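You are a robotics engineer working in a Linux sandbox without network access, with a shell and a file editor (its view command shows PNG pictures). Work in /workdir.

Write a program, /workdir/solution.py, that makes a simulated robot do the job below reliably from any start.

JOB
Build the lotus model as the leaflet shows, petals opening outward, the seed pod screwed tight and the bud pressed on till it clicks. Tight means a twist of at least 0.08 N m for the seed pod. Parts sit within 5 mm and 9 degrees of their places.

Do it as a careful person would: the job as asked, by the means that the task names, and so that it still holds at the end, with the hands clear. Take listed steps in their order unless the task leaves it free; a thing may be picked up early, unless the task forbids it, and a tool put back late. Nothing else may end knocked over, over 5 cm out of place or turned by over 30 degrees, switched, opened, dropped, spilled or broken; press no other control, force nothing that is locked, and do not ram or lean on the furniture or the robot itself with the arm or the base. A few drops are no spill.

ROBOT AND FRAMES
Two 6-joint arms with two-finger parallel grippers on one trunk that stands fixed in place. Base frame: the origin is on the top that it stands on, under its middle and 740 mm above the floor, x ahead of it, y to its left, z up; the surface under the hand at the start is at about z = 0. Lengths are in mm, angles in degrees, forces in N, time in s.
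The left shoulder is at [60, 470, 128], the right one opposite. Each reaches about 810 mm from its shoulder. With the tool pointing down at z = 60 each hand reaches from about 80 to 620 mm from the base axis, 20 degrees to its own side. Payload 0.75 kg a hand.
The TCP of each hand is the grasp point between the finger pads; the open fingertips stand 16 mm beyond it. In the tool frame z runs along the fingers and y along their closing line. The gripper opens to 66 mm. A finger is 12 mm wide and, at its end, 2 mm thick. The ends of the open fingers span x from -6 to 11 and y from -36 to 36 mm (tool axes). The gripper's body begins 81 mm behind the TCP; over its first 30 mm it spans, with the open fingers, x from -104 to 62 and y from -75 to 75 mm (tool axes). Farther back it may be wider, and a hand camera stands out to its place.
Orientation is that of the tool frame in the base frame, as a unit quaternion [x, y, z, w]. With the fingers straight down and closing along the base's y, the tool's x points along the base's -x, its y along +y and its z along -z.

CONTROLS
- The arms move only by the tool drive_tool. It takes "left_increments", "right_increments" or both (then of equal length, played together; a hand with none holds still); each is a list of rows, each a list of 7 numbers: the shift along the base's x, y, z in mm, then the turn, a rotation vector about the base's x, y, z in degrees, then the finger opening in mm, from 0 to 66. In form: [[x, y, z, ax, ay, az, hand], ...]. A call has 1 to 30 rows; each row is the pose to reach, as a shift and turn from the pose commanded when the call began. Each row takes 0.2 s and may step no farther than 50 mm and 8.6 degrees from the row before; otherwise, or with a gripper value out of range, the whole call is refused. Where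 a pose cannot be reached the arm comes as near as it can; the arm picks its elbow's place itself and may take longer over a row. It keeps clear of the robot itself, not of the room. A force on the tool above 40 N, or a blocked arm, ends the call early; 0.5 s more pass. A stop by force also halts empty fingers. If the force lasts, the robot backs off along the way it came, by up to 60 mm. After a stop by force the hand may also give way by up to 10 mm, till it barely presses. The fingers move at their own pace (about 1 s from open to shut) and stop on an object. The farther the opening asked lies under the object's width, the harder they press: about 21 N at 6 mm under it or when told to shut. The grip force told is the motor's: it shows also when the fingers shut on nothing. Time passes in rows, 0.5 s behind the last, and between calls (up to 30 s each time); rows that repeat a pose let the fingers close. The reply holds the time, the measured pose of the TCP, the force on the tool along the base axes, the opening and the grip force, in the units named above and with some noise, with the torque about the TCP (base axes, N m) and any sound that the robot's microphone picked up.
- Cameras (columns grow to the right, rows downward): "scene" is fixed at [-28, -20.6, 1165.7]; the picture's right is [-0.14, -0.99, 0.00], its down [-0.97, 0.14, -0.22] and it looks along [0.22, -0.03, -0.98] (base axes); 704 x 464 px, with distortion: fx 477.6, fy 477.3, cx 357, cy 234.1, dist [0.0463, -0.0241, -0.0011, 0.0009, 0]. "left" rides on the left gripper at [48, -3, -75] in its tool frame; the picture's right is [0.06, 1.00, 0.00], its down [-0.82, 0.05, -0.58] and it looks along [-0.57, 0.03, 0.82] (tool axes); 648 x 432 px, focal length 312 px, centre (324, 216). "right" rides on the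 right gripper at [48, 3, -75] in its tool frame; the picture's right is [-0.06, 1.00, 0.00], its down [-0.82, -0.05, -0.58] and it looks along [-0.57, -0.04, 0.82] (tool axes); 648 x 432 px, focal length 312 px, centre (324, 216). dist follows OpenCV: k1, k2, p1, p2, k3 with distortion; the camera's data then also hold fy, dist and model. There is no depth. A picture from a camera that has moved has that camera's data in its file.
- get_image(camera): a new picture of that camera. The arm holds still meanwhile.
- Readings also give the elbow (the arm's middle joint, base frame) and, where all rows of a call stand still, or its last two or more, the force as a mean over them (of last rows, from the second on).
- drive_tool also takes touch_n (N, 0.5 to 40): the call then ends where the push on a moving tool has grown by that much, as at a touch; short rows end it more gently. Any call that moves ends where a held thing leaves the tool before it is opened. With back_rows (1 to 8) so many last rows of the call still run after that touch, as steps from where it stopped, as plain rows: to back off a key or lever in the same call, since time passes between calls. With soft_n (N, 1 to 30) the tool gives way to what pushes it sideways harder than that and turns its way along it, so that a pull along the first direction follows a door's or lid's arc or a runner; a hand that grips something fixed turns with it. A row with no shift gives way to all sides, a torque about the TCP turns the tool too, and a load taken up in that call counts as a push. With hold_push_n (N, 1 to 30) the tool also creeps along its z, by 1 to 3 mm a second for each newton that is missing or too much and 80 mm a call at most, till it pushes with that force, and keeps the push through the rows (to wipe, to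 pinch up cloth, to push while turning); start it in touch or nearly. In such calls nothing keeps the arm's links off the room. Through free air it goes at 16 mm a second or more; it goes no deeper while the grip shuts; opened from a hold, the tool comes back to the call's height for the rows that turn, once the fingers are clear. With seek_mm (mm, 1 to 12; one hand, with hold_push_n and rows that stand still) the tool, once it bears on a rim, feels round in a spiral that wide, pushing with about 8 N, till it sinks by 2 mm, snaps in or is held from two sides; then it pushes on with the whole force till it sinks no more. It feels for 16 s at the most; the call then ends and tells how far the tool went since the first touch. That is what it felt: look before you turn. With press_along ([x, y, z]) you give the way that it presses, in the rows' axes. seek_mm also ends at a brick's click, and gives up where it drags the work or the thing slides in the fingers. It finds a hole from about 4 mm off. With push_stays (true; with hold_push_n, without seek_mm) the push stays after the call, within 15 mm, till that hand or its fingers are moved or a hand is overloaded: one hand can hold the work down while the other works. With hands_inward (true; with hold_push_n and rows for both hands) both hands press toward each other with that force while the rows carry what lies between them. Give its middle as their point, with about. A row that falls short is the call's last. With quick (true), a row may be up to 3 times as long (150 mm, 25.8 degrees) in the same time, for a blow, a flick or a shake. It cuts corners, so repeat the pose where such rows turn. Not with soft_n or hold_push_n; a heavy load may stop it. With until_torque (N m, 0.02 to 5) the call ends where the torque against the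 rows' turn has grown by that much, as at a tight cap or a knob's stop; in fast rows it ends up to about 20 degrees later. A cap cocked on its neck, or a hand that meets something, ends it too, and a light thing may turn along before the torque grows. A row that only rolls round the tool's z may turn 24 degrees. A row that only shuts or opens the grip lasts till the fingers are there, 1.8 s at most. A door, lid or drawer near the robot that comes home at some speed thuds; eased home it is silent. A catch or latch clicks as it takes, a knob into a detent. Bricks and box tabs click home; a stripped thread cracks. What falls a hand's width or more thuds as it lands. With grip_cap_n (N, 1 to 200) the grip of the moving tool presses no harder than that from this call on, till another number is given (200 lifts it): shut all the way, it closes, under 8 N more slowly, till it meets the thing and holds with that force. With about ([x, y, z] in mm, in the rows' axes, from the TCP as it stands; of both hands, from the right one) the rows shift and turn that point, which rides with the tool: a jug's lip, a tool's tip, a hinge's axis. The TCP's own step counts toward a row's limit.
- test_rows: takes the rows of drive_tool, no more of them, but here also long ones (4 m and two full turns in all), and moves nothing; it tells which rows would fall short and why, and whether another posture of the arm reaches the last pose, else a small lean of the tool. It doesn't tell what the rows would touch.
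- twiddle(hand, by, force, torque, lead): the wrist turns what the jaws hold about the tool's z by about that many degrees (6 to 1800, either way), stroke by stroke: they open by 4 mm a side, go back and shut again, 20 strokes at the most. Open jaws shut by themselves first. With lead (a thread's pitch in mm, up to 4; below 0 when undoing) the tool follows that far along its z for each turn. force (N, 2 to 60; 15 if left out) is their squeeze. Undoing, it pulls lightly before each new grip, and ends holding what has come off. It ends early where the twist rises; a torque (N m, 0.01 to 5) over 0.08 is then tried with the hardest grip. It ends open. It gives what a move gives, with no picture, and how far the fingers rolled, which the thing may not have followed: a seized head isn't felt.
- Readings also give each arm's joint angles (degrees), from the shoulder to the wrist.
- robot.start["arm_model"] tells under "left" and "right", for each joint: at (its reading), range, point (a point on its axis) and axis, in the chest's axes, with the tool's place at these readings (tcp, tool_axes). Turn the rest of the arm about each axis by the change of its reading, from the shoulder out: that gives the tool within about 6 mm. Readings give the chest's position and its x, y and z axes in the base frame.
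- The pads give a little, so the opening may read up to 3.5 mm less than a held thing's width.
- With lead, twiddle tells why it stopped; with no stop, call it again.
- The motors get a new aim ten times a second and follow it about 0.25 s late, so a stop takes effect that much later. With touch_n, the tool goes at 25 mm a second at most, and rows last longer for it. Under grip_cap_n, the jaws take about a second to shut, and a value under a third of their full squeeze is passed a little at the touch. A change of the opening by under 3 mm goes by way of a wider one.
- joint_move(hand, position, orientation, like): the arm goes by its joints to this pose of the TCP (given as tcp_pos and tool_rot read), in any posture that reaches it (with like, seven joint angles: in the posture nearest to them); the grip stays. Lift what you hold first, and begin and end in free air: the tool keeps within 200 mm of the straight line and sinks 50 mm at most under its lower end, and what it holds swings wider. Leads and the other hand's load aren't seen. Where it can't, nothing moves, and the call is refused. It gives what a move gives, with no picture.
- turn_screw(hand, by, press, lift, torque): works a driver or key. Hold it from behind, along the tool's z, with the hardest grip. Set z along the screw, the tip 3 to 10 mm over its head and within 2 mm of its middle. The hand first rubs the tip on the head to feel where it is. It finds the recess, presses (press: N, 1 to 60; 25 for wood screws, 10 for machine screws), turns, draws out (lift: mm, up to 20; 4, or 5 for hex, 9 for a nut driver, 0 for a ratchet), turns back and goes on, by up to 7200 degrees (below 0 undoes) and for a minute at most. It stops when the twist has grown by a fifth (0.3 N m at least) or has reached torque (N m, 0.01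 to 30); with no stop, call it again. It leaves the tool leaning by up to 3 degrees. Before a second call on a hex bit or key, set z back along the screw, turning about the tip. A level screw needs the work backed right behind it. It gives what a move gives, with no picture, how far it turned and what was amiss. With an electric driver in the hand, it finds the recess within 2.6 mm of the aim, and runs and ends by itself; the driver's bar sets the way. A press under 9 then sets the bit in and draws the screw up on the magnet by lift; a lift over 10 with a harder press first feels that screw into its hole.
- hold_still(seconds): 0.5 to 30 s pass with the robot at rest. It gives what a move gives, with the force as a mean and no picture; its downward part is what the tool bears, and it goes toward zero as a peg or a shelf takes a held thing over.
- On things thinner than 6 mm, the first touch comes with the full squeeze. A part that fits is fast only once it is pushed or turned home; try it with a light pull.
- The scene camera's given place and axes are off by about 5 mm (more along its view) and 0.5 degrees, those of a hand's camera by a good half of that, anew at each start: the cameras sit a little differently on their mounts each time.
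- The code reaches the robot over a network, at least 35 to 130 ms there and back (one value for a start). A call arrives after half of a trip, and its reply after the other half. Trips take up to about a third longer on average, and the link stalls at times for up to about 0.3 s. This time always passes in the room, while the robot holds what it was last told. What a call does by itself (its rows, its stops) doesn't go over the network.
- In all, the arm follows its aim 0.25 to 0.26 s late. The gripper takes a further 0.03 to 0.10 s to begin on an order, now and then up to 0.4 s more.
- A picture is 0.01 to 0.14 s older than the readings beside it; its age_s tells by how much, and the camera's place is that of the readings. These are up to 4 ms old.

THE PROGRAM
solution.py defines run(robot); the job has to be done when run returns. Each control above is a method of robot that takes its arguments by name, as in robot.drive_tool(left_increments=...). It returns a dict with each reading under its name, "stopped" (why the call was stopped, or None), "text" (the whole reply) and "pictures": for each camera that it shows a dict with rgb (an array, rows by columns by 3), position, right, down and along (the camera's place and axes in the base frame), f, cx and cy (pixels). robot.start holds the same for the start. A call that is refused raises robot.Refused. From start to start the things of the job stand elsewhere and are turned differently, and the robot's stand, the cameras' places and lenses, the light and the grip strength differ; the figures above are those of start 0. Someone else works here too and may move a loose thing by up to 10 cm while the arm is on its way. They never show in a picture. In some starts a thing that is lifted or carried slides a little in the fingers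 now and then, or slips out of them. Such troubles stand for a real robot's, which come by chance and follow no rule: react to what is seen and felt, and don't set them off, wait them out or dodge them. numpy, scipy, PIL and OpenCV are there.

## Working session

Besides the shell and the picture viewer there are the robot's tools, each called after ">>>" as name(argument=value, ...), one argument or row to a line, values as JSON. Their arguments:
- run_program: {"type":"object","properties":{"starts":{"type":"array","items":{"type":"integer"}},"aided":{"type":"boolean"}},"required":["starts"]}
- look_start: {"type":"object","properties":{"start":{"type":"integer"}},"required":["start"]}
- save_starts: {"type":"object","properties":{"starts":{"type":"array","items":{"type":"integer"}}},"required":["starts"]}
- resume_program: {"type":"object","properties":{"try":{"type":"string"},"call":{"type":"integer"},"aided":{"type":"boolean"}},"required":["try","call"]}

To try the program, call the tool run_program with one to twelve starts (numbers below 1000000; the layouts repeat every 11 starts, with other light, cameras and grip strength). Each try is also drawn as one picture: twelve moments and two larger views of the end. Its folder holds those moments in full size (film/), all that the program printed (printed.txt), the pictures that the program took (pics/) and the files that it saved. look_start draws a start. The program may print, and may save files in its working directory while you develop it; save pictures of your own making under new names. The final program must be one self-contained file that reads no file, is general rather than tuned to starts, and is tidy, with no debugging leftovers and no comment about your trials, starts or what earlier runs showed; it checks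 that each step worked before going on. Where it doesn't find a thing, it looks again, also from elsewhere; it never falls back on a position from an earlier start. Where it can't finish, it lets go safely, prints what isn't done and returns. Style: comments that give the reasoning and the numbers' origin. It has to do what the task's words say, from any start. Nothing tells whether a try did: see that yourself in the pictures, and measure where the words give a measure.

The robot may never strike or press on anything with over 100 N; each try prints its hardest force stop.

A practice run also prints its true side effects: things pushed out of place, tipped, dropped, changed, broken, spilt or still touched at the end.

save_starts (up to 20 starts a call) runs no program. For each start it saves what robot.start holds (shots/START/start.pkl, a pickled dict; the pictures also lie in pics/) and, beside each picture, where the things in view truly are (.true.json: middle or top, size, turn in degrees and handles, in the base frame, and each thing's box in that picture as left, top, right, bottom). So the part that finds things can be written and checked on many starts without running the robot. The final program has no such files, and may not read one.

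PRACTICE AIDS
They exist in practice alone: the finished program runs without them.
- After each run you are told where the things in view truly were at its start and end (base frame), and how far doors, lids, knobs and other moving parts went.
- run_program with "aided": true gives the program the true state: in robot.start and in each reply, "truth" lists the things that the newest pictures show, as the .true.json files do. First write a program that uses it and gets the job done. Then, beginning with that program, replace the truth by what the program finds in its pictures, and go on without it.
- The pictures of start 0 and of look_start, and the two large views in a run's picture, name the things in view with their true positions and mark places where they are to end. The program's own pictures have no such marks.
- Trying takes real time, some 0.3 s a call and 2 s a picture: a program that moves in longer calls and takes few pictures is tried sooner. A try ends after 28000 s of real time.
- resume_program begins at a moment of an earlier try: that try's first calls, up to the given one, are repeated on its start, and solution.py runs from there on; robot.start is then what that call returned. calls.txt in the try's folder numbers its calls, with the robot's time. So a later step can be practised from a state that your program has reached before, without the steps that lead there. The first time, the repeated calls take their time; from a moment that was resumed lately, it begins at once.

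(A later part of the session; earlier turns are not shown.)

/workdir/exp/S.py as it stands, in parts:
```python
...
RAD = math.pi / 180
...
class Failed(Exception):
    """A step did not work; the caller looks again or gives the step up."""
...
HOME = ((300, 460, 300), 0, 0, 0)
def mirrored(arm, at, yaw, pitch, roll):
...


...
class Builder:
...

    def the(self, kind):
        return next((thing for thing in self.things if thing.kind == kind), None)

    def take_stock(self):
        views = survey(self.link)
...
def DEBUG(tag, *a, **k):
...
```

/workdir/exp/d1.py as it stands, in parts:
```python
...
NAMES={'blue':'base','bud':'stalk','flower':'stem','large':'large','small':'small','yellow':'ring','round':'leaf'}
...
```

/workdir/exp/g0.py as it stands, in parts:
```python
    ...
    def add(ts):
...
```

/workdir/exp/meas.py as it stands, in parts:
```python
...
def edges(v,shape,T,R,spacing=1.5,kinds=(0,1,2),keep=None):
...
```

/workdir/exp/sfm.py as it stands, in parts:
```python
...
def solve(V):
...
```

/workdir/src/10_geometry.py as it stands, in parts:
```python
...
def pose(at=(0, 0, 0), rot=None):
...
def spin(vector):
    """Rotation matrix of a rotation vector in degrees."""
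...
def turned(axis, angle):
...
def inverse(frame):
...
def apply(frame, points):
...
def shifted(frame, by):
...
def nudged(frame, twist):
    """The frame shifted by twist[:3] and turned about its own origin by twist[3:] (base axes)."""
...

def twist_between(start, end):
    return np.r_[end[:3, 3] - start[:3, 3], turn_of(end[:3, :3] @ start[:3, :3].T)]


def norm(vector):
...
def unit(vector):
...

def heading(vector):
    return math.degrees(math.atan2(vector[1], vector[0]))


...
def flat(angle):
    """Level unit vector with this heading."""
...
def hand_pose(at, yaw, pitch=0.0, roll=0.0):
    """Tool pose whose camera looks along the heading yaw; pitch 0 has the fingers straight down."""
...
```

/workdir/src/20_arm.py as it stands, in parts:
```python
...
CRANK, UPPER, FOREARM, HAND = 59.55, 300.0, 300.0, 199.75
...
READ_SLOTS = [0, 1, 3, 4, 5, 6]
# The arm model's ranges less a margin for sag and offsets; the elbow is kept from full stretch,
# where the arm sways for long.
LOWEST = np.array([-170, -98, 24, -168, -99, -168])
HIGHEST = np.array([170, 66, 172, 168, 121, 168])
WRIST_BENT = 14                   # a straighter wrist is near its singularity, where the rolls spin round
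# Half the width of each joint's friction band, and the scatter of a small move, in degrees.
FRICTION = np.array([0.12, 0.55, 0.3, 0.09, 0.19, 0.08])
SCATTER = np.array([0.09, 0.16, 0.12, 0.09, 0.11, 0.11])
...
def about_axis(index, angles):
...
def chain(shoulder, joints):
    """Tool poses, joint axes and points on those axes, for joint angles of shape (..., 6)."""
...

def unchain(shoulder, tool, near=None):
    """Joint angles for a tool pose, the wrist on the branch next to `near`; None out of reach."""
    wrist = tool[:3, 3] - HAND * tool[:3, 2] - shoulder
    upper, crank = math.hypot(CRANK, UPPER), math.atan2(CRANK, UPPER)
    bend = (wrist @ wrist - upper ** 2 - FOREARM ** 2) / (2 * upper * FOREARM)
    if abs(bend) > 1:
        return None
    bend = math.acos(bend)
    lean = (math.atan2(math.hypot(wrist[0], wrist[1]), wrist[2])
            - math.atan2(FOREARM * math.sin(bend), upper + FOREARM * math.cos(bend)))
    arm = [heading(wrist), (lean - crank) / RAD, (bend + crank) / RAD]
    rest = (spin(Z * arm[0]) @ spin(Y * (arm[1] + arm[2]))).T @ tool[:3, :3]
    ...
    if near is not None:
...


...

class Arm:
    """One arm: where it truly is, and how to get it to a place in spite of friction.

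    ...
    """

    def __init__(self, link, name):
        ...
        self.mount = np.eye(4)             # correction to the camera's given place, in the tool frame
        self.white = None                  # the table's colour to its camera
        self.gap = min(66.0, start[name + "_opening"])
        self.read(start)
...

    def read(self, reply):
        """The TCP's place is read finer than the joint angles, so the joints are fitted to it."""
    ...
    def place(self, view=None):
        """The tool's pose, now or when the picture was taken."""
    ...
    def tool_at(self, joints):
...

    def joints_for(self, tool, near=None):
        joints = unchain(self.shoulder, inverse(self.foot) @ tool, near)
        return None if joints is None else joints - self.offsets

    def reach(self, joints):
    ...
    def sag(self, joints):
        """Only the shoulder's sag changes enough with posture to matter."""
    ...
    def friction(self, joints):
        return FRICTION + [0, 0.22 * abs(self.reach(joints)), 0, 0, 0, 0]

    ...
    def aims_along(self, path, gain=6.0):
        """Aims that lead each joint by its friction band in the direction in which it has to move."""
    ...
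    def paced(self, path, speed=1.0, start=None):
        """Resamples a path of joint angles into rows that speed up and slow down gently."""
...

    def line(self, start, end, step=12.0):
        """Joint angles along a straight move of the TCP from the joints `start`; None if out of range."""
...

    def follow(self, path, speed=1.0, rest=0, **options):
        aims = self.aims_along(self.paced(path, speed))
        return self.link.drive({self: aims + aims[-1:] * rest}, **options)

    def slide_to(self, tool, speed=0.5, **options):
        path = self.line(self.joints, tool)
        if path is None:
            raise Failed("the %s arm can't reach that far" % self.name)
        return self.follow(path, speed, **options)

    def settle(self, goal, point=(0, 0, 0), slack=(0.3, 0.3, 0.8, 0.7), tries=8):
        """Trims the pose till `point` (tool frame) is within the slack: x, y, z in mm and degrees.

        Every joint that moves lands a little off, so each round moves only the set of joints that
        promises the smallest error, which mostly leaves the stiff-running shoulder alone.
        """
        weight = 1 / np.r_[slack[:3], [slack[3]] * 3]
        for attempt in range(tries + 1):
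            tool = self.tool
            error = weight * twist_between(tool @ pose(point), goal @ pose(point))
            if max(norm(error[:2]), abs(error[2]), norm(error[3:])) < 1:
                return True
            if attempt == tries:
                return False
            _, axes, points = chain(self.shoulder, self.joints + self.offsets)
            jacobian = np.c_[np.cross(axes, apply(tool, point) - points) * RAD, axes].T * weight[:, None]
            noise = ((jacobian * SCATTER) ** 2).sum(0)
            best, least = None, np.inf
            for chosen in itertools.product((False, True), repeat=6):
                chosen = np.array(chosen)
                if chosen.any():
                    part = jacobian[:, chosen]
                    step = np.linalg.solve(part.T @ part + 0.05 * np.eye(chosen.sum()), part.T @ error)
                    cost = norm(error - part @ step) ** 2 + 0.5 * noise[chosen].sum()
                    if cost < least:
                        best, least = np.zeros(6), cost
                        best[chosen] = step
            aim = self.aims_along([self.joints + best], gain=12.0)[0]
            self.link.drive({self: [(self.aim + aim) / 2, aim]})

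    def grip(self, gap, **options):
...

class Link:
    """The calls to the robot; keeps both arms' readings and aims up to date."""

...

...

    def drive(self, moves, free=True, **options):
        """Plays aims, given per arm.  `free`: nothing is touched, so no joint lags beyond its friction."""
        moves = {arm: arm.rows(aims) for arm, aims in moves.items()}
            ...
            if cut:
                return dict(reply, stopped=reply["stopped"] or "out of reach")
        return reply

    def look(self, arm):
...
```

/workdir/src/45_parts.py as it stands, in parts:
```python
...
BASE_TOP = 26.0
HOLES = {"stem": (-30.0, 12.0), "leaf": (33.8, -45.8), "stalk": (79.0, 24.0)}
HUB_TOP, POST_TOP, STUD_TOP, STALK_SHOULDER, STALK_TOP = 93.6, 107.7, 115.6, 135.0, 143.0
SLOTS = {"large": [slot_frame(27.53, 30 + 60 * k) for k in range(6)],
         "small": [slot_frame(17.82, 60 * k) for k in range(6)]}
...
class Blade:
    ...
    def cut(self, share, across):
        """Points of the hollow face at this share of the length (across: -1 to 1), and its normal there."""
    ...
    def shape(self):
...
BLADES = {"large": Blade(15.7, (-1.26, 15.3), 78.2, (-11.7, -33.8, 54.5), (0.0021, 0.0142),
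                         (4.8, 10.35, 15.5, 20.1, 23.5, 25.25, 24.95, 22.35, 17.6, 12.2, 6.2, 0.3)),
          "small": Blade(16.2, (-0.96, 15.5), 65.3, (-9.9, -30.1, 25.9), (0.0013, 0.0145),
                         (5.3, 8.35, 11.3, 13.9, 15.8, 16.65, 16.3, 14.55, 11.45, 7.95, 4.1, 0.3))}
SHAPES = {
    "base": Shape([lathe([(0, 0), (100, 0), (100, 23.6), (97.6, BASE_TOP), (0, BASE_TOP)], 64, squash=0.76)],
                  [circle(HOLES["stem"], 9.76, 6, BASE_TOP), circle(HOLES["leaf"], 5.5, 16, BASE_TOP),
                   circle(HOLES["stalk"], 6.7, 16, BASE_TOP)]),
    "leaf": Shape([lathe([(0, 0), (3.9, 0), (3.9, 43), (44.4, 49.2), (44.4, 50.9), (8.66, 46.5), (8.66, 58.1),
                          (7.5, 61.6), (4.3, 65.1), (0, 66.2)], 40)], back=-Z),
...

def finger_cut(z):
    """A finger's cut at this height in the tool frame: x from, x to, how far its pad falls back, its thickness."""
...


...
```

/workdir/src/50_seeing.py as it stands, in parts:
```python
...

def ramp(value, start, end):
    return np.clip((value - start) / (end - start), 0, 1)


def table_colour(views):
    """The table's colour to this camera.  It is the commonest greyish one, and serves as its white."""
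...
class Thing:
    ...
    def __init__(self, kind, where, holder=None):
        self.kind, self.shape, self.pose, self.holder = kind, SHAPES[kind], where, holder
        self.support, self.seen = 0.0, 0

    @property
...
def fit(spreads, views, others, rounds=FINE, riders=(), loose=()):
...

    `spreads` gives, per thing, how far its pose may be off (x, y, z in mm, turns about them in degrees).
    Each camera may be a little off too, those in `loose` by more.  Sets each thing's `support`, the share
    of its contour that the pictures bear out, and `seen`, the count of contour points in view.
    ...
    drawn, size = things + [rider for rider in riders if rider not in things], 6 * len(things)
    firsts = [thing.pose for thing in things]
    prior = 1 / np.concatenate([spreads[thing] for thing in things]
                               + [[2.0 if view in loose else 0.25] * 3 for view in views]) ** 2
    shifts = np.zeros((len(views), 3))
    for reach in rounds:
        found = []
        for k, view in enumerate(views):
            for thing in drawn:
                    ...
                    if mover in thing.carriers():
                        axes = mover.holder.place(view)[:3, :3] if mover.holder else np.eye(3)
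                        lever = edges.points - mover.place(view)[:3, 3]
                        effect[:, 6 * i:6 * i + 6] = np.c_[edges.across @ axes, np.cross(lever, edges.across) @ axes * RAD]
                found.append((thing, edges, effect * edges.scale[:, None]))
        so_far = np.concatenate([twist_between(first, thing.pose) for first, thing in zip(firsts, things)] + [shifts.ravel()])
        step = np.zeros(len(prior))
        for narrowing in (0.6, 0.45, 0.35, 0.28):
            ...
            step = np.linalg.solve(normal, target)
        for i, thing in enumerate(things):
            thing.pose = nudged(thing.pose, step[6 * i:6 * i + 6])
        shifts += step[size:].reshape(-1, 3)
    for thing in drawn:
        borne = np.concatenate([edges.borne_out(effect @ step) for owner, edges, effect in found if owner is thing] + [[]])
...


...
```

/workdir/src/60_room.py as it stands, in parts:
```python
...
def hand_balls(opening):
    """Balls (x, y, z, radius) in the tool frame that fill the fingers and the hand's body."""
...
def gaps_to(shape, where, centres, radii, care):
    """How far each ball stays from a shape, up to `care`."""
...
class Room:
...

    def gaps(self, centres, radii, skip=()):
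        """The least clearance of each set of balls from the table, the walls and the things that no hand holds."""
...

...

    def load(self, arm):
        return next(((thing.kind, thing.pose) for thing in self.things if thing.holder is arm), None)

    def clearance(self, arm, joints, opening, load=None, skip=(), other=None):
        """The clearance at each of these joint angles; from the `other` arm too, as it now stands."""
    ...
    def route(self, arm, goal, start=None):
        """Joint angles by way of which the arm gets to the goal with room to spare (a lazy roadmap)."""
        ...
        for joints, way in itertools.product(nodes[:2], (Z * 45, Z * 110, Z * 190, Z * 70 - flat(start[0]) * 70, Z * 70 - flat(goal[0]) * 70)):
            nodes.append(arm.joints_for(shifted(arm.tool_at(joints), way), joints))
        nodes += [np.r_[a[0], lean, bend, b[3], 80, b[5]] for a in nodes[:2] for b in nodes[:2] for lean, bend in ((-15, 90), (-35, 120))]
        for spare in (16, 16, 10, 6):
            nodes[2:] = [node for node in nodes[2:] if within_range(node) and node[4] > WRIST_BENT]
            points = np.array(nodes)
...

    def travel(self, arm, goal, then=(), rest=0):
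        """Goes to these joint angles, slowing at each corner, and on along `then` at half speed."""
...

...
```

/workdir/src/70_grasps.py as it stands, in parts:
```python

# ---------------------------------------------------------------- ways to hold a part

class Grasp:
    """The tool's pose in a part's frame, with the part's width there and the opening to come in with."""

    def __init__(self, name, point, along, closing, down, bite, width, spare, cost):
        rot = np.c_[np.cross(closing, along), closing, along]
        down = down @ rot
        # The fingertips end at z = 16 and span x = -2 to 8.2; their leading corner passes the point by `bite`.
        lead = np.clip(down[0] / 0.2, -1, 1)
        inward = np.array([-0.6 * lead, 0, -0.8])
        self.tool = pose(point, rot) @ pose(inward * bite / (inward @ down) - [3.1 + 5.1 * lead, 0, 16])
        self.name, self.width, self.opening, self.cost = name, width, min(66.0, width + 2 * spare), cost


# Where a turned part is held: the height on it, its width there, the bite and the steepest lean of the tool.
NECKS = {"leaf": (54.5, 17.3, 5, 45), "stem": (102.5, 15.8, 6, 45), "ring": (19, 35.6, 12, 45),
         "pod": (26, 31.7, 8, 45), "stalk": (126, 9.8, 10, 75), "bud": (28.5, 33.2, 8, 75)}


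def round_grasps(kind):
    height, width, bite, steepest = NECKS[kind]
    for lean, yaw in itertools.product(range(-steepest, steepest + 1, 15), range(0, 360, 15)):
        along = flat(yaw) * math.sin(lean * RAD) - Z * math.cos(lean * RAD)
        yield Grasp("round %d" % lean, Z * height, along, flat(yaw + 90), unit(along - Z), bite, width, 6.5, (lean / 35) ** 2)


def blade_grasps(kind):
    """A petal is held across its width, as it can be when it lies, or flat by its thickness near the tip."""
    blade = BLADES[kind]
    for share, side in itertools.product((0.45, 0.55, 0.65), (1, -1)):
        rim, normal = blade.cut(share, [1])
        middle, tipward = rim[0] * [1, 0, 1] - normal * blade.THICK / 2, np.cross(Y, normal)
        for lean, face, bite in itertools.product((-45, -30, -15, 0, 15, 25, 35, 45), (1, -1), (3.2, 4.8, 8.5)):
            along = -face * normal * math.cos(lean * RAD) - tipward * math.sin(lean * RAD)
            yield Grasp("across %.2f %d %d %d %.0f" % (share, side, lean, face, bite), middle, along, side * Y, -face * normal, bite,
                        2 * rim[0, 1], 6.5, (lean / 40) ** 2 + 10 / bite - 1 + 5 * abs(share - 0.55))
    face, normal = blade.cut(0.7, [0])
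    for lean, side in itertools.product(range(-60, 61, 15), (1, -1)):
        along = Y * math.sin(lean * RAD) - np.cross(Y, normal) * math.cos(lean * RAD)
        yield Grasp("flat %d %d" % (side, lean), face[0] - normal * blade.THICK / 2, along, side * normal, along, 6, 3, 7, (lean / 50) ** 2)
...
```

```bash
cd /workdir; cp -r src /tmp/src_v1; python3 - <<'E'
import re
p='src/20_arm.py'; s=open(p).read()
a=s.index('def unchain('); b=s.index('class Arm:')
s=s[:a]+'''def unchain(shoulder, tools):
    """Joint angles for tool poses of shape (..., 4, 4), elbow up and wrist bent forward; NaN out of reach."""
    x, y, z = np.moveaxis(tools[..., :3, 3] - HAND * tools[..., :3, 2] - shoulder, -1, 0)
    upper, crank = math.hypot(CRANK, UPPER), math.atan2(CRANK, UPPER)
    bend = (x * x + y * y + z * z - upper ** 2 - FOREARM ** 2) / (2 * upper * FOREARM)
    bend = np.arccos(np.where(abs(bend) < 1, bend, np.nan))
    lean = np.arctan2(np.hypot(x, y), z) - np.arctan2(FOREARM * np.sin(bend), upper + FOREARM * np.cos(bend))
    swing = np.arctan2(y, x)
    rest = np.swapaxes(about_axis(2, swing / RAD) @ about_axis(1, (lean + bend) / RAD), -1, -2) @ tools[..., :3, :3]
    return np.stack([swing, lean - crank, bend + crank, np.arctan2(rest[..., 1, 2], rest[..., 0, 2]),
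                     np.arccos(np.clip(rest[..., 2, 2], -1, 1)), np.arctan2(rest[..., 2, 1], -rest[..., 2, 0])], -1) / RAD


def within_range(joints, give=0.0):
    return np.all((joints > LOWEST - give) & (joints < HIGHEST + give), axis=-1)


def strain(joints):
    """A cost for postures near a joint's limit, infinite beyond it."""
    near = ramp(np.minimum(joints - LOWEST, HIGHEST - joints), np.array([20, 20, 26, 25, 21, 25]), 0)
    return np.where(within_range(joints), (near ** 2) @ [2, 2, 3, 2, 3, 2] + ramp(abs(joints[..., 3]), 80, 170), np.inf)


'''+s[b:]
s=s.replace('''# The arm model's ranges less a margin for sag and offsets; the elbow is kept from full stretch,
# where the arm sways for long.
LOWEST = np.array([-170, -98, 24, -168, -99, -168])
HIGHEST = np.array([170, 66, 172, 168, 121, 168])
WRIST_BENT = 14                   # a straighter wrist is near its singularity, where the rolls spin round
''','''# The arm model's ranges less a margin for sag and offsets.  The elbow is kept from full stretch, where
# the arm sways for long, and the wrist from straight, where its two rolls spin round.
LOWEST = np.array([-170, -98, 24, -165, 15, -165])
HIGHEST = np.array([170, 66, 172, 165, 120, 165])
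''')
s=s.replace('FRICTION = np.array([0.12, 0.55, 0.3, 0.09, 0.19, 0.08])','FRICTION = np.array([0.12, 0.6, 0.3, 0.13, 0.23, 0.13])')
s=s.replace("0.22 * abs(self.reach(joints))","0.24 * abs(self.reach(joints))")
s=s.replace('''    def joints_for(self, tool, near=None):
        joints = unchain(self.shoulder, inverse(self.foot) @ tool, near)
        return None if joints is None else joints - self.offsets
''','''    def joints_for(self, tools):
        return unchain(self.shoulder, inverse(self.foot) @ tools) - self.offsets
''')
a=s.index('    def line(self'); b=s.index('    def follow(')
s=s[:a]+'''    def line(self, start, end):
        """Joint angles along a straight move of the TCP from the joints `start`; None if out of range."""
        first = self.tool_at(start)
        twist = twist_between(first, end)
        count = 1 + int(max(norm(twist[:3]) / 7, norm(twist[3:]) / 6))
        path = self.joints_for(np.array([nudged(first, twist * k / count) for k in range(1, count + 1)]))
        smooth = abs(np.diff(np.vstack([start, path]), axis=0)).max() < 35
        return list(path) if smooth and within_range(path, give=4).all() else None

'''+s[b:]
a=s.index('    def follow('); b=s.index('class Link:')
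s=s[:a]+'''    def follow(self, path, speed=1.0, rest=0, **options):
        aims = self.aims_along(self.paced(path, speed))
        return self.link.drive({self: aims + aims[-1:] * rest}, **options)

    def slide_to(self, tool, speed=0.3, **options):
        path = self.line(self.joints, tool)
        if path is None:
            raise Failed("the %s arm can't reach that far" % self.name)
        return self.follow(path, speed, **options)

    def miss(self, goal, point, slack):
        """How far `point` (tool frame) is from its goal, in units of the slack: sideways, up (mm) and turn."""
        weight = 1 / np.repeat(slack, (2, 1, 3))
        return weight * twist_between(self.tool @ pose(point), goal @ pose(point)), weight

    def trim(self, goal, point, slack, **options):
        """One small move toward a pose.

        Every joint that moves lands a little off, so only the set of joints that promises the
        smallest error is moved, which mostly leaves the stiff-running shoulder alone.
        """
        error, weight = self.miss(goal, point, slack)
        _, axes, points = chain(self.shoulder, self.joints + self.offsets)
        jacobian = np.c_[np.cross(axes, apply(self.tool, point) - points) * RAD, axes].T * weight[:, None]
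        noise = ((jacobian * SCATTER) ** 2).sum(0)
        best, least = None, np.inf
        for chosen in np.array(list(itertools.product((False, True), repeat=6)))[1:]:
            part = jacobian[:, chosen]
            step = np.linalg.solve(part.T @ part + 0.05 * np.eye(chosen.sum()), part.T @ error)
            cost = norm(error - part @ step) ** 2 + 0.7 * noise[chosen].sum()
            if cost < least:
                best, least = np.zeros(6), cost
                best[chosen] = step
        if not within_range(self.joints + best, give=5):
            raise Failed("the %s arm is at the end of its range" % self.name)
        aim = self.aims_along([self.joints + best], gain=12.0)[0]
        return self.link.drive({self: [(self.aim + aim) / 2, aim]}, **options)

    def settle(self, goal, point, slack, tries):
        """Trims the pose till `point` is within the slack; tells how many slacks are left."""
        for attempt in range(tries + 1):
            error = self.miss(goal, point, slack)[0]
            left = max(norm(error[:2]), abs(error[2]), norm(error[3:]))
            if left < 1 or attempt == tries:
                return left
            self.trim(goal, point, slack)

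    def relax(self):
        """Takes the aim back to where the arm is, so that it presses on nothing."""
        self.link.drive({self: [self.joints - self.sag(self.joints)]}, free=False)

    def grip(self, gap, **options):
        """Moves only the fingers; such a row lasts till they are there."""
        self.gap = float(np.clip(gap, 0, 66))
        return self.link.drive({self: [self.aim] * 2}, free=False, **options)


'''+s[b:]
s=s.replace('''    def drive(self, moves, free=True, **options):
        """Plays aims, given per arm.  `free`: nothing is touched, so no joint lags beyond its friction."""''','''    def drive(self, moves, free=True, may_stop=False, **options):
        """Plays aims, given per arm.  `free`: nothing is touched, so no joint lags beyond its friction."""''')
s=s.replace('''            if cut:
                return dict(reply, stopped=reply["stopped"] or "out of reach")
''','''            if cut and not may_stop:
                raise Failed("a move was cut short (%s)" % (reply["stopped"] or "out of reach"))
            if cut:
                break
''')
s=s.replace('''        self.white = None                  # the table's colour to its camera
''','''        self.white = None                  # the table's colour to its camera
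''')
open(p,'w').write(s)

p='src/10_geometry.py'; s=open(p).read()
s=s.replace('''def heading(vector):''','''def ramp(value, start, end):
    return np.clip((value - start) / (end - start), 0, 1)


def heading(vector):''')
s=s.replace('''def twist_between(''','''def turned_about(frame, point, twist):
    """The frame shifted by twist[:3] and turned about the point by twist[3:]."""
    return nudged(pose(point), twist) @ shifted(frame, -np.asarray(point))


def twist_between(''')
open(p,'w').write(s)

p='src/50_seeing.py'; s=open(p).read()
s=s.replace('''def ramp(value, start, end):
    return np.clip((value - start) / (end - start), 0, 1)


''','')
s=s.replace('''        self.support, self.seen = 0.0, 0
''','''        self.support, self.seen = 0.0, 0       # how well the latest pictures bore it out, and how much they showed
        self.grasp = None                      # how a hand holds it
        self.spoilt = []                       # grasps that failed on it where it lies
''')
s=s.replace('''    firsts = [thing.pose for thing in things]
''','''    firsts = [thing.pose for thing in things]
    pivots = [FINGERTIPS if isinstance(thing.holder, Arm) else apply(thing.pose, thing.shape.centre) for thing in things]
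''')
s=s.replace('''    shifts = np.zeros((len(views), 3))
    for reach in rounds:
        found = []
''','''    so_far = np.zeros(len(prior))
    for reach in rounds:
        found, shifts = [], so_far[size:].reshape(-1, 3)
''')
s=s.replace('''                        axes = mover.holder.place(view)[:3, :3] if mover.holder else np.eye(3)
                        lever = edges.points - mover.place(view)[:3, 3]
''','''                        frame = mover.holder.place(view) if mover.holder else np.eye(4)
                        axes, lever = frame[:3, :3], edges.points - apply(frame, pivots[i] + so_far[6 * i:6 * i + 3])
''')
s=s.replace('''        so_far = np.concatenate([twist_between(first, thing.pose) for first, thing in zip(firsts, things)] + [shifts.ravel()])
''','')
s=s.replace('''        for i, thing in enumerate(things):
            thing.pose = nudged(thing.pose, step[6 * i:6 * i + 6])
        shifts += step[size:].reshape(-1, 3)
''','''        so_far = so_far + step
        for i, thing in enumerate(things):
            thing.pose = turned_about(firsts[i], pivots[i], so_far[6 * i:6 * i + 6])
''')
s=s.replace('''how far its pose may be off (x, y, z in mm, turns about them in degrees).
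    Each camera''','''how far its pose may be off: x, y, z in mm, and turns in degrees about its
    middle or about the fingertips that hold it.  Each camera''')
open(p,'w').write(s)

p='src/45_parts.py'; s=open(p).read()
s=s.replace('''def finger_cut(z):''','''FINGERTIPS = np.array([3.0, 0, 12])        # the middle of the patch that holds, in the tool frame


def finger_cut(z):''')
open(p,'w').write(s)

p='src/60_room.py'; s=open(p).read()
s=s.replace("nodes.append(arm.joints_for(shifted(arm.tool_at(joints), way), joints))","nodes.append(arm.joints_for(shifted(arm.tool_at(joints), way)))")
s=s.replace("if within_range(node) and node[4] > WRIST_BENT]","if within_range(node)]")
a=s.index('    def travel(')
s=s[:a]+'''    def travel(self, arm, goal, rest=0):
        """Goes to these joint angles, slowing at each corner."""
        corners, rows = [arm.joints] + self.route(arm, goal), []
        for start, end in zip(corners, corners[1:]):
            if abs(end - start).max() > 0.05:
                rows += arm.paced([end], start=start)
        aims = arm.aims_along(rows or [goal])
        self.link.drive({arm: aims + aims[-1:] * rest})

    def park(self, arm):
        home = arm.joints_for(mirrored(arm, *HOME))
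        if abs(arm.joints - home)[:3].max() > 8:
            self.travel(arm, home)

    def postures(self, arm, tools, opening, load=None, skip=(), margin=1.5):
        """For each tool pose a cost for strain and tight room; it is infinite where the pose can't be."""
        joints = arm.joints_for(np.asarray(tools))
        costs = strain(joints)
        able = np.isfinite(costs)
        if able.any():
            room = self.clearance(arm, joints[able], opening, load, skip)
            costs[able] += np.where(room > margin, 4 * ramp(room, margin + 6, margin) ** 2, np.inf)
        return costs

    def way_out(self, arm, joints, opening, length, skip=(), margin=1.0):
        """A clear straight move of the open hand away from these joint angles, back along the fingers or upward."""
        tool = arm.tool_at(joints)
        inward = unit((arm.shoulder - tool[:3, 3]) * [1, 1, 0])
        for way in (-tool[:3, 2], unit(Z - tool[:3, 2]), Z, unit(Z - tool[:3, 2] + 0.5 * inward), unit(inward * 0.5 - tool[:3, 2])):
            path = arm.line(joints, shifted(tool, way * length))
            if path and self.clearance(arm, path, opening, skip=skip).min() > margin:
                return path
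        return None

    def viewpoints(self, arm, spot, distance, count):
        """Joint angles from which the hand's camera sees a spot from different sides, in the order of its roll."""
        sight = np.array([48, 0, -75]) + spin(Y * -18) @ Z * distance      # from the camera, past the fingertips
        tools = np.array([hand_pose(spot, yaw, pitch) @ pose(-sight) for yaw in range(0, 360, 20) for pitch in (-5, 10, 25)])
        costs, chosen = self.postures(arm, tools, 66, margin=15), []
        ways = tools[:, :3, :3] @ unit(sight - [48, 0, -75])
        while len(chosen) < count and np.isfinite(costs).any():
            apart = cdist(ways, ways[chosen]).min(1) if chosen else np.linalg.norm(ways[:, :2], axis=1)
            chosen.append(np.argmin(costs - 8 * apart))
            costs[chosen[-1]] = np.inf
        found = sorted(arm.joints_for(tools[chosen]), key=lambda joints: joints[5])
        return found[::-1] if arm.joints[5] > 0 else found
'''
open(p,'w').write(s)

open('src/70_grasps.py','w').write('''

# ---------------------------------------------------------------- ways to hold a part

class Grasp:
    """The tool's pose in a part's frame, with the part's width there and the opening to come in with.

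    `cost` rates the hold itself; `fitting` rates it for putting the part into the model, None if unfit.
    Grasps of one name differ only by the part's symmetry.
    """

    def __init__(self, name, point, along, closing, down, bite, width, spare, cost, fitting=None, middle=3.1):
        rot = np.c_[np.cross(closing, along), closing, along]
        down = down @ rot
        # The fingertips end at z = 16 and span x = -2 to 8.2; their leading corner passes the point by `bite`.
        lead = np.clip(down[0] / 0.2, -1, 1)
        inward = np.array([-0.6 * lead, 0, -0.8])
        self.tool = pose(point, rot) @ pose(inward * bite / (inward @ down) - [middle + 5.1 * lead, 0, 16])
        self.name, self.point, self.cost, self.fitting = name, point, cost, fitting
        self.width, self.opening = width, min(66, round(width + 2 * spare))


# Where a turned part can be held: the height on it, its width there, the bite, and the least and the
# greatest lean of the tool from straight down the part's axis.  The first place serves for fitting it.
NECKS = {"leaf": [(54.5, 17.3, 5, 0, 45), (22, 7.8, 6, 90, 150)],
         "stem": [(102.5, 15.8, 6, 0, 45), (45, 12.4, 7, 75, 135)],
         "ring": [(19, 35.6, 12, 0, 30), (6, 24.4, 6, 60, 180)],
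         "pod": [(26, 31.7, 8, 0, 135), (4, 19.3, 5, 90, 180)],
         "stalk": [(124, 9.8, 8, 0, 105), (70, 9.8, 6, 60, 120)],
         "bud": [(28.5, 33.2, 8, 0, 135), (4.5, 16.9, 5, 90, 180)]}
# Leans in which a part can be fitted, from, best, to.  A lean above zero lowers the camera, so that it sees
# under the part; the pod is turned about the tool's axis and so has to be held right on it.
FITTING_LEANS = {"leaf": (-30, 0, 45), "stem": (-30, 10, 45), "ring": (-15, 5, 30), "pod": (0, 0, 0),
                 "stalk": (0, 35, 90), "bud": (0, 35, 75)}


def round_grasps(kind):
    low, best, high = FITTING_LEANS[kind]
    for k, (height, width, bite, least, most) in enumerate(NECKS[kind]):
        for lean, yaw in itertools.product(range(-165, 181, 15), range(0, 360, 15)):
            if least <= abs(lean) <= most:
                along = flat(yaw) * math.sin(lean * RAD) - Z * math.cos(lean * RAD)
                down = unit(along - Z) if abs(lean) <= 45 else along
                fitting = ((lean - best) / 30) ** 2 if k == 0 and low <= lean <= high else None
                yield Grasp("round %d %d %d" % (k, lean, yaw % 60 * (kind == "stem")), Z * height, along, flat(yaw + 90), down, bite,
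                            width, 6.5, k + 0.3 * abs(math.sin(2 * lean * RAD)), fitting, 0 if (kind, lean) == ("pod", 0) else 3.1)


def blade_grasps(kind):
    """A lying petal is taken across its width or by its tab.  It is fitted held flat near its tip: only so do the
    fingers keep off its neighbours, and only so does the camera see the slot."""
    blade, leans = BLADES[kind], (-45, -30, -15, 0, 15, 30, 45)
    for share, side in itertools.product((0.45, 0.55, 0.65), (1, -1)):
        rim, normal = blade.cut(share, [1])
        middle, tipward = rim[0] * [1, 0, 1] - normal * blade.THICK / 2, np.cross(Y, normal)
        for lean, face, bite in itertools.product(leans, (1, -1), (3.2, 4.8, 8.5)):
            along = -face * normal * math.cos(lean * RAD) - tipward * math.sin(lean * RAD)
            yield Grasp("across %.2f %d %d %d %.0f" % (share, side, lean, face, bite), middle, along, side * Y, -face * normal, bite,
                        2 * rim[0, 1], 6, (lean / 40) ** 2 + 10 / bite - 1 + 5 * abs(share - 0.55))
    for lean, side, face, bite in itertools.product(range(-60, 61, 15), (1, -1), (1, -1), (2.5, 5)):
        along = face * X * math.cos(lean * RAD) + Z * math.sin(lean * RAD)
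        yield Grasp("tab %d %d %d %.0f" % (side, lean, face, bite), Z * 10, along, side * Y, along, bite, blade.TAB_WIDE, 5.5,
                    1.5 + (lean / 60) ** 2 + 5 / bite - 1)
    for lean, yaw in itertools.product((-40, 0, 40), range(0, 360, 90)):
        along = Z * math.cos(lean * RAD) + flat(yaw + 90) * math.sin(lean * RAD)
        yield Grasp("end %d %d" % (yaw, lean), Z * 6, along, flat(yaw), along, 4.5, blade.TAB_WIDE if yaw % 180 else blade.TAB_THICK, 6.5,
                    (lean / 50) ** 2 + 0.3 * bool(yaw % 180))
    face, normal = blade.cut(0.7, [0])
    for lean, side in itertools.product(range(-60, 61, 15), (1, -1)):
        along = Y * math.sin(lean * RAD) - np.cross(Y, normal) * math.cos(lean * RAD)
        yield Grasp("flat %d %d" % (side, lean), face[0] - normal * blade.THICK / 2, along, side * normal, along, 6, 3, 6.5,
                    0.5, (lean / 35) ** 2)


@functools.lru_cache(None)
def grasps(kind):
    """All the ways to hold a part in which the open hand stays off it."""
    found, clear = list(round_grasps(kind) if kind in NECKS else blade_grasps(kind)), {}
    for grasp in found:
        if grasp.name not in clear:
            balls = hand_balls(grasp.opening)
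            clear[grasp.name] = gaps_to(SHAPES[kind], np.eye(4), apply(grasp.tool, balls[:, :3]), balls[:, 3], 5).min() > 0.8
    return [grasp for grasp in found if clear[grasp.name]]


def hands_clear(between, opening, other_opening):
    """Whether two open hands, the second at this pose in the first one's frame, stay 4 mm apart."""
    if between[2, 2] > 0.3:                    # under about 70 degrees apart their bodies meet
        return False
    ours, theirs = hand_balls(opening), hand_balls(other_opening)
    return (cdist(ours[:, :3], apply(between, theirs[:, :3])) - ours[:, 3:] - theirs[:, 3]).min() > 4
''')

open('src/75_plan.py','w').write('''

# ---------------------------------------------------------------- planning

class Joint:
    """How a part goes into the model: what carries it, its seats there, and the way that its foot takes.

    `mouth` is the foot's height above the seat where it enters; the way's points are in the seat's frame too.
    """

    def __init__(self, carrier, seats, mouth, way=((0, 0, 24),)):
        self.carrier, self.seats, self.mouth = carrier, seats, mouth
        self.way = [np.add(point, Z * mouth) for point in way]


HOLE_DEPTH, SLOT_DEPTH = 20, 12        # as far as the parts go in
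JOINTS = {"leaf": Joint("base", [pose((*HOLES["leaf"], BASE_TOP - HOLE_DEPTH))], HOLE_DEPTH),
          "stem": Joint("base", [pose((*HOLES["stem"], BASE_TOP - HOLE_DEPTH)) @ turned(Z, 60 * k) for k in range(6)], HOLE_DEPTH),
          "ring": Joint("stem", [pose(Z * HUB_TOP)], POST_TOP - HUB_TOP, [(0, 0, 28)]),
          "pod": Joint("stem", [pose(Z * POST_TOP)], STUD_TOP - POST_TOP),
          "large": Joint("stem", [slot @ pose(Z * -SLOT_DEPTH) for slot in SLOTS["large"]], SLOT_DEPTH, [(6, 0, 22)]),
          # The stamens overhang the inner slots, so a small petal comes in aslant.
          "small": Joint("stem", [slot @ pose(Z * -SLOT_DEPTH) for slot in SLOTS["small"]], SLOT_DEPTH, [(10, 0, 26), (5, 0, 10)]),
          "stalk": Joint("base", [pose((*HOLES["stalk"], BASE_TOP - HOLE_DEPTH))], HOLE_DEPTH),
          "bud": Joint("stalk", [pose(Z * STALK_SHOULDER)], STALK_TOP - STALK_SHOULDER)}
STAND_OFF, LIFT = 48, 30               # how far back a hand waits and looks; how far a part is lifted straight up
HANDOVER = 5                           # the cost of passing a part from hand to hand
MEETING_TURNS = np.array([spin(Z * yaw) @ spin(X * tilt) @ spin(Y * roll)
                          for yaw in (0, -30, 30) for tilt in (0, -25, 25) for roll in range(0, 360, 30)])
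MEETING_PLACES = np.array(list(itertools.product((220, 310, 400), (-200, -100, 0, 100, 200), (150, 240))), float)


class Planner:
    """Finds the chain of grasps that takes one kind of part from where it is into the model."""

    def __init__(self, room, kind):
        self.room, self.kind, self.joint = room, kind, JOINTS[kind]
        self.carrier = room.the(self.joint.carrier)
        taken = [thing.pose[:2, 3] for thing in room.things if thing.kind == kind and thing.holder is self.carrier]
        seats = [seat for seat in self.joint.seats if all(norm(seat[:2, 3] - at) > 7 for at in taken)]
        spins = range(0, 360, 15) if kind in NECKS and kind != "stem" else (0,)
        self.seats = np.array([seat @ turned(Z, yaw) for seat in seats for yaw in spins])
        self.rated = {}

    def fittings(self, arm, held, grasp):
        """The cost of each free seat for this arm, with the part at the pose `held` in its hand."""
        if grasp.fitting is None:
            return np.full(len(self.seats), np.inf)
        places, back = self.carrier.place() @ self.seats, inverse(held)
        costs = grasp.fitting + self.room.postures(arm, places @ back, grasp.opening - 3, margin=1.0)
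        for k in np.flatnonzero(np.isfinite(costs)):
            costs[k] += self.room.postures(arm, [places[k] @ pose(self.joint.way[0]) @ back], grasp.width, (self.kind, held))[0] / 2
        return costs

    def best_seat(self, arm, held, grasp):
        """The easiest seat from which the hand also gets out again, with its cost."""
        costs = self.fittings(arm, held, grasp)
        for k in np.argsort(costs)[:np.isfinite(costs).sum()]:
            joints = arm.joints_for(self.carrier.place() @ self.seats[k] @ inverse(held))
            if self.room.way_out(arm, joints, grasp.opening - 3, STAND_OFF, margin=0.5):
                return costs[k], self.seats[k]
        return np.inf, None

    def finish_cost(self, arm, grasp):
        if (arm, grasp.name) not in self.rated:
            self.rated[arm, grasp.name] = self.best_seat(arm, inverse(grasp.tool), grasp)[0]
        return self.rated[arm, grasp.name]

    def meeting(self, giver, held, hold, grasp):
        """Where the giver can offer the part for this grasp of the other hand: (cost, the giver's joint angles)."""
        taker, between = self.room.partner(giver), held @ grasp.tool
        # The line from wrist to wrist is laid about along the line from shoulder to shoulder.
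        across = unit(Z - between[:3, 2])
        aside = unit(np.cross(across, between[:3, 2] + 0.01 * X + 0.02 * Y))
        tools = np.tile(np.eye(4), (len(MEETING_PLACES), len(MEETING_TURNS), 1, 1))
        tools[..., :3, :3] = MEETING_TURNS @ np.array([giver.side * aside, -giver.side * across, -np.cross(aside, across)])
        tools[..., :3, 3] = MEETING_PLACES[:, None]
        tools = tools.reshape(-1, 4, 4)
        ours, theirs = giver.joints_for(tools), taker.joints_for(tools @ between)
        waiting = taker.joints_for(tools @ between @ pose(Z * -STAND_OFF))
        costs = (strain(ours) + strain(theirs) + strain(waiting) / 2 + strain(giver.joints_for(tools @ pose(Z * -STAND_OFF))) / 2
                 + np.nan_to_num(abs(ours - giver.joints).max(1) + abs(theirs[:, 5])) / 200 + tools[:, 2, 3] / 300
                 + ramp(np.linalg.norm(tools[:, :2, 3] - self.room.the("base").middle[:2], axis=1), 190, 110))    # not over the model
        best = np.argsort(costs)[:min(60, np.isfinite(costs).sum())]
        for arm, joints, opening, load in ((giver, ours, hold.opening, (self.kind, held)), (taker, theirs, grasp.opening, None),
                                           (taker, waiting, grasp.opening, None)):
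            if len(best):
                best = best[self.room.clearance(arm, joints[best], opening, load) > 18]
        return (costs[best[0]] / 2, ours[best[0]]) if len(best) else (np.inf, None)

    def relay(self, giver, held, hold, further=True):
        """The best next handover: (cost to the end, the other hand's grasp, the giver's joint angles).

        If the other hand can't fit the part, it holds it for the giver to take it anew.
        """
        taker, best = self.room.partner(giver), (np.inf, None, None)
        fitting = [(HANDOVER + grasp.cost + self.finish_cost(taker, grasp), grasp, False) for grasp in grasps(self.kind)]
        passing = [(2 * HANDOVER + grasp.cost, grasp, True) for grasp in grasps(self.kind) if further]
        tries = 0
        for cost, grasp, again in sorted(fitting + passing, key=lambda option: option[0]):
            if cost + 2 >= best[0] or tries > (6 if best[1] else 30):
                break
            if hands_clear(held @ grasp.tool, hold.opening, grasp.opening):
                if again:
                    if grasp.name not in self.rated.setdefault(taker, {}):
                        self.rated[taker][grasp.name] = self.relay(taker, inverse(grasp.tool), grasp, further=False)[0]
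                    cost += self.rated[taker][grasp.name] - HANDOVER
                if cost < best[0]:
                    tries += 1
                    extra, joints = self.meeting(giver, held, hold, grasp)
                    best = min(best, (cost + extra, grasp, joints), key=lambda option: option[0])
        return best

    def picks(self, arm, thing, skip, margin):
        """The grasps by which this arm can take the part up, with their costs."""
        found, usable = [], [grasp for grasp in grasps(self.kind) if grasp.name not in thing.spoilt]
        for opening, group in itertools.groupby(sorted(usable, key=lambda grasp: grasp.opening), lambda grasp: grasp.opening):
            group = list(group)
            tools = thing.place() @ np.array([grasp.tool for grasp in group])
            costs = self.room.postures(arm, tools, opening, skip=skip, margin=margin)
            tools[:, 2, 3] += LIFT
            costs += strain(arm.joints_for(tools)) / 2
            found += [(cost + grasp.cost, grasp) for cost, grasp in zip(costs, group) if np.isfinite(cost)]
        return found

    def first_step(self, things):
        """Which of these parts to take up, and how: (arm, part, grasp, what the fingers may brush)."""
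        light = [thing for thing in self.room.things if thing.kind in BLADES and thing.holder is None]
        for brushed, margin in (([], 0.8), (light, -1.0)):
            options = []
            for arm in self.room.arms:
                partner = self.room.partner(arm)
                passed = min(min(self.finish_cost(each, grasp) for grasp in grasps(self.kind)) + count * HANDOVER
                             for each, count in ((partner, 1), (arm, 2)))
                options += [(cost + min(self.finish_cost(arm, grasp), passed), cost, arm, thing, grasp)
                            for thing in things for cost, grasp in self.picks(arm, thing, [thing] + brushed, margin)]
            best, tries = (np.inf, None), 0
            for hope, cost, arm, thing, grasp in sorted(options, key=lambda option: option[0]):
                if hope + 2.5 >= best[0] or tries > (3 if best[1] else 25):
                    break
                if self.room.way_out(arm, arm.joints_for(thing.place() @ grasp.tool), grasp.opening, STAND_OFF, brushed, margin):
                    onward = self.finish_cost(arm, grasp)
                    if onward > HANDOVER + 3:
                        onward, tries = min(onward, self.relay(arm, inverse(grasp.tool), grasp)[0]), tries + 1
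                    best = min(best, (cost + onward, (arm, thing, grasp, brushed)), key=lambda option: option[0])
            if best[1]:
                DEBUG('plan', best[1][0].name, best[1][1].middle.round(), best[1][2].name, cost=best[0], brushed=len(brushed))
                return best[1]
        raise Failed("no way was found to take up the %s" % NAMES[self.kind])
''')
s=open('src/60_room.py').read()
s=s.replace('''    def gaps(self, centres''','''    def the(self, kind):
        return next((thing for thing in self.things if thing.kind == kind), None)

    def gaps(self, centres''')
s=s.replace('''    def load(self, arm):
        return next(((thing.kind, thing.pose) for thing in self.things if thing.holder is arm), None)
''','''    def held_by(self, arm):
        return next((thing for thing in self.things if thing.holder is arm), None)

    def load(self, arm):
        thing = self.held_by(arm)
        return (thing.kind, thing.pose) if thing else None
''')
open('src/60_room.py','w').write(s)
s=open('src/45_parts.py').read()
s=s.replace('''FINGERTIPS =''','''NAMES = {"base": "base", "leaf": "leaf", "stem": "flower stem", "ring": "stamen ring", "pod": "seed pod", "large": "large petal",
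         "small": "small petal", "stalk": "bud stalk", "bud": "bud"}
FINGERTIPS =''')
open('src/45_parts.py','w').write(s)
E
cat exp/d3.py; cat exp/d1.py; sed -n 1,60p exp/g4.py
```

```text
from g4 import *
import time,S
S.DEBUG=lambda *a,**k:0
def builder(s):
    link,known=pickle.load(open('/tmp/known%d.pkl'%s,'rb'))
    b=Builder.__new__(Builder); b.link=link; b.arms=link.arms; b.room=Room(link); b.things=b.room.things
    for t in known: b.things.append(Thing(t.kind,t.pose))
    trays=np.array([t.pose[:3,3] for t in b.things if 'tray' in t.kind]); b.room.table=trays[:,2].mean(); b.room.right_wall,b.room.back_wall=trays[:,1].min()-405,trays[:,0].mean()+400
    for a in b.arms: a.joints=a.joints_for(mirrored(a,*HOME))
    return b
if __name__=='__main__':
  for s in map(int,sys.argv[1:]):
    b=builder(s); out=[]; t0=time.process_time()
    for kind in ['leaf','stem','ring','pod']+['large']*6+['small']*6+['stalk','bud']:
        ts=[t for t in b.things if t.kind==kind and t.holder is None]
        if not ts: continue
        plans=[(b.direct(t),t) for t in ts]; plans=[p for p in plans if p[0]]; car=b.the(JOINTS[kind][0])
        if plans:
            (c,arm,g),t=min(plans,key=lambda p:p[0][0]); seat=b.fittings(arm,kind,inverse(g.tool),g.width)[0][1]; out.append('%s %s %s %.1f'%(kind,arm.name[0],g.name.replace('across ','').replace('round ',''),c))
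            if kind=='leaf': t1=time.process_time(); r=b.room.route(arm,b.room.way_out(arm,arm.joints_for(t.place()@g.tool),g.opening,50)[-1]); out.append('route %d %.2fs'%(len(r),time.process_time()-t1))
        else: t=ts[0]; seat=b.seats(kind)[0]; out.append('%s NONE(%d,%d)'%(kind,*[len(b.picks(a,t)) for a in b.arms]))
        t.holder,t.pose=car,seat
    print('L',s%11,'%.0fs'%(time.process_time()-t0),'; '.join(out))
from g4 import *
import time,S
verbose=len(sys.argv)==2
if not verbose: S.DEBUG=lambda *a,**k:0
NAMES={'blue':'base','bud':'stalk','flower':'stem','large':'large','small':'small','yellow':'ring','round':'leaf'}
for s in map(int,sys.argv[1:]):
    link=survey_of(s); V=link.views; t0=time.process_time()
    known=[find_leaflet(link.pts,V)]; t1=time.process_time()
    known+=search(['left tray','right tray','base','leaf','stem','stalk'],V,known,(0,-680,0),(660,680,150)); t2=time.process_time()
    known+=search(['ring','pod','bud']+['large','small']*6,V,known,(0,-680,0),(660,680,80)); t3=time.process_time()
    tr=truth('009_start%d'%s); out=[]; used=[]; off=[th for th in known if th.kind=='base'][0].middle-[t for t in tr if 'base' in t['name']][0]['centre']
    for th in known:
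        m=[(norm(th.middle-t['centre']),t) for t in tr if NAMES[t['name'].split()[0]]==th.kind]; tilt=angle_between(th.pose[:3,2],Z)
        if m:
            d,t=min(m,key=lambda x:x[0]); used.append(t)
            if verbose or th.support<.6 or abs(tilt-t['tilt'])>3 or norm(th.middle-t['centre']-off)>6: out.append('%s %.2f d%s t%+.0f'%(th.kind,th.support,(th.middle-t['centre']).round().astype(int).tolist(),tilt-t['tilt']))
        elif th.support<.6 or th.kind in('pod','bud'): out.append('%s %.2f @%s t%.0f'%(th.kind,th.support,th.middle.round().astype(int).tolist(),tilt))
    out+=['MISSED %s %s'%(t['name'],t['centre']) for t in tr if not any(t is u for u in used)]
    print('L',s%11,len(known),'t %.1f %.1f %.1f'%(t1-t0,t2-t1,t3-t2),'; '.join(out).replace(', ',','))
    pickle.dump((link,known),open('/tmp/known%d.pkl'%s,'wb'))
    if verbose: whole([V[k] for k in (0,4,7,9,19,20,22,24,26)],known,'../v/a.png',others=known)
from g0 import *
def survey_of(s,run='009_start%d',ck='cal.ck'):
    link=restore('/workdir/runs/%s/%s'%(run%s,ck))
    for a in link.arms: a.white=table_colour([v for v in link.views if v.arm is a])
    for v in link.views:
        if not hasattr(v,'hands'):
            v.hands={a:(v.joints if a is v.arm else a.joints_for(mirrored(a,*HOME)),66.) for a in link.arms}; v.white=None
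        v.locate()
    return link
def drawer(things,others=(),spacing=1.5):
    def draw(t,proj,v):
        for th in things:
            T=th.place(v); p,a,k=th.shape.outline(apply(inverse(T),v.eye),spacing); P=apply(T,p)
            ok=unhidden(v.eye,P+2*unit(v.eye-P),blockers(v,[o for o in others if o is not th]))
            for q,kk in zip(proj(P[ok]),k[ok]):
                if 0<=q[0]<t.shape[1]-1 and 0<=q[1]<t.shape[0]-1: t[int(q[1]+.5),int(q[0]+.5)]=[(255,0,0),(0,0,255),(0,255,255)][kk]
    return draw
def whole(views,things,out,cols=3,s=.8,others=()):
    d=drawer(things,others,2.5); tiles=[]
    for v in views:
        t=cv2.resize(v.rgb,None,fx=s,fy=s); d(t,lambda p:(v.project(p)+.5)*s-.5,v); tiles.append(t)
    while len(tiles)%cols: tiles.append(np.zeros_like(tiles[0]))
    cv2.imwrite(out,np.vstack([np.hstack(tiles[i:i+cols]) for i in range(0,len(tiles),cols)])[...,::-1])
```

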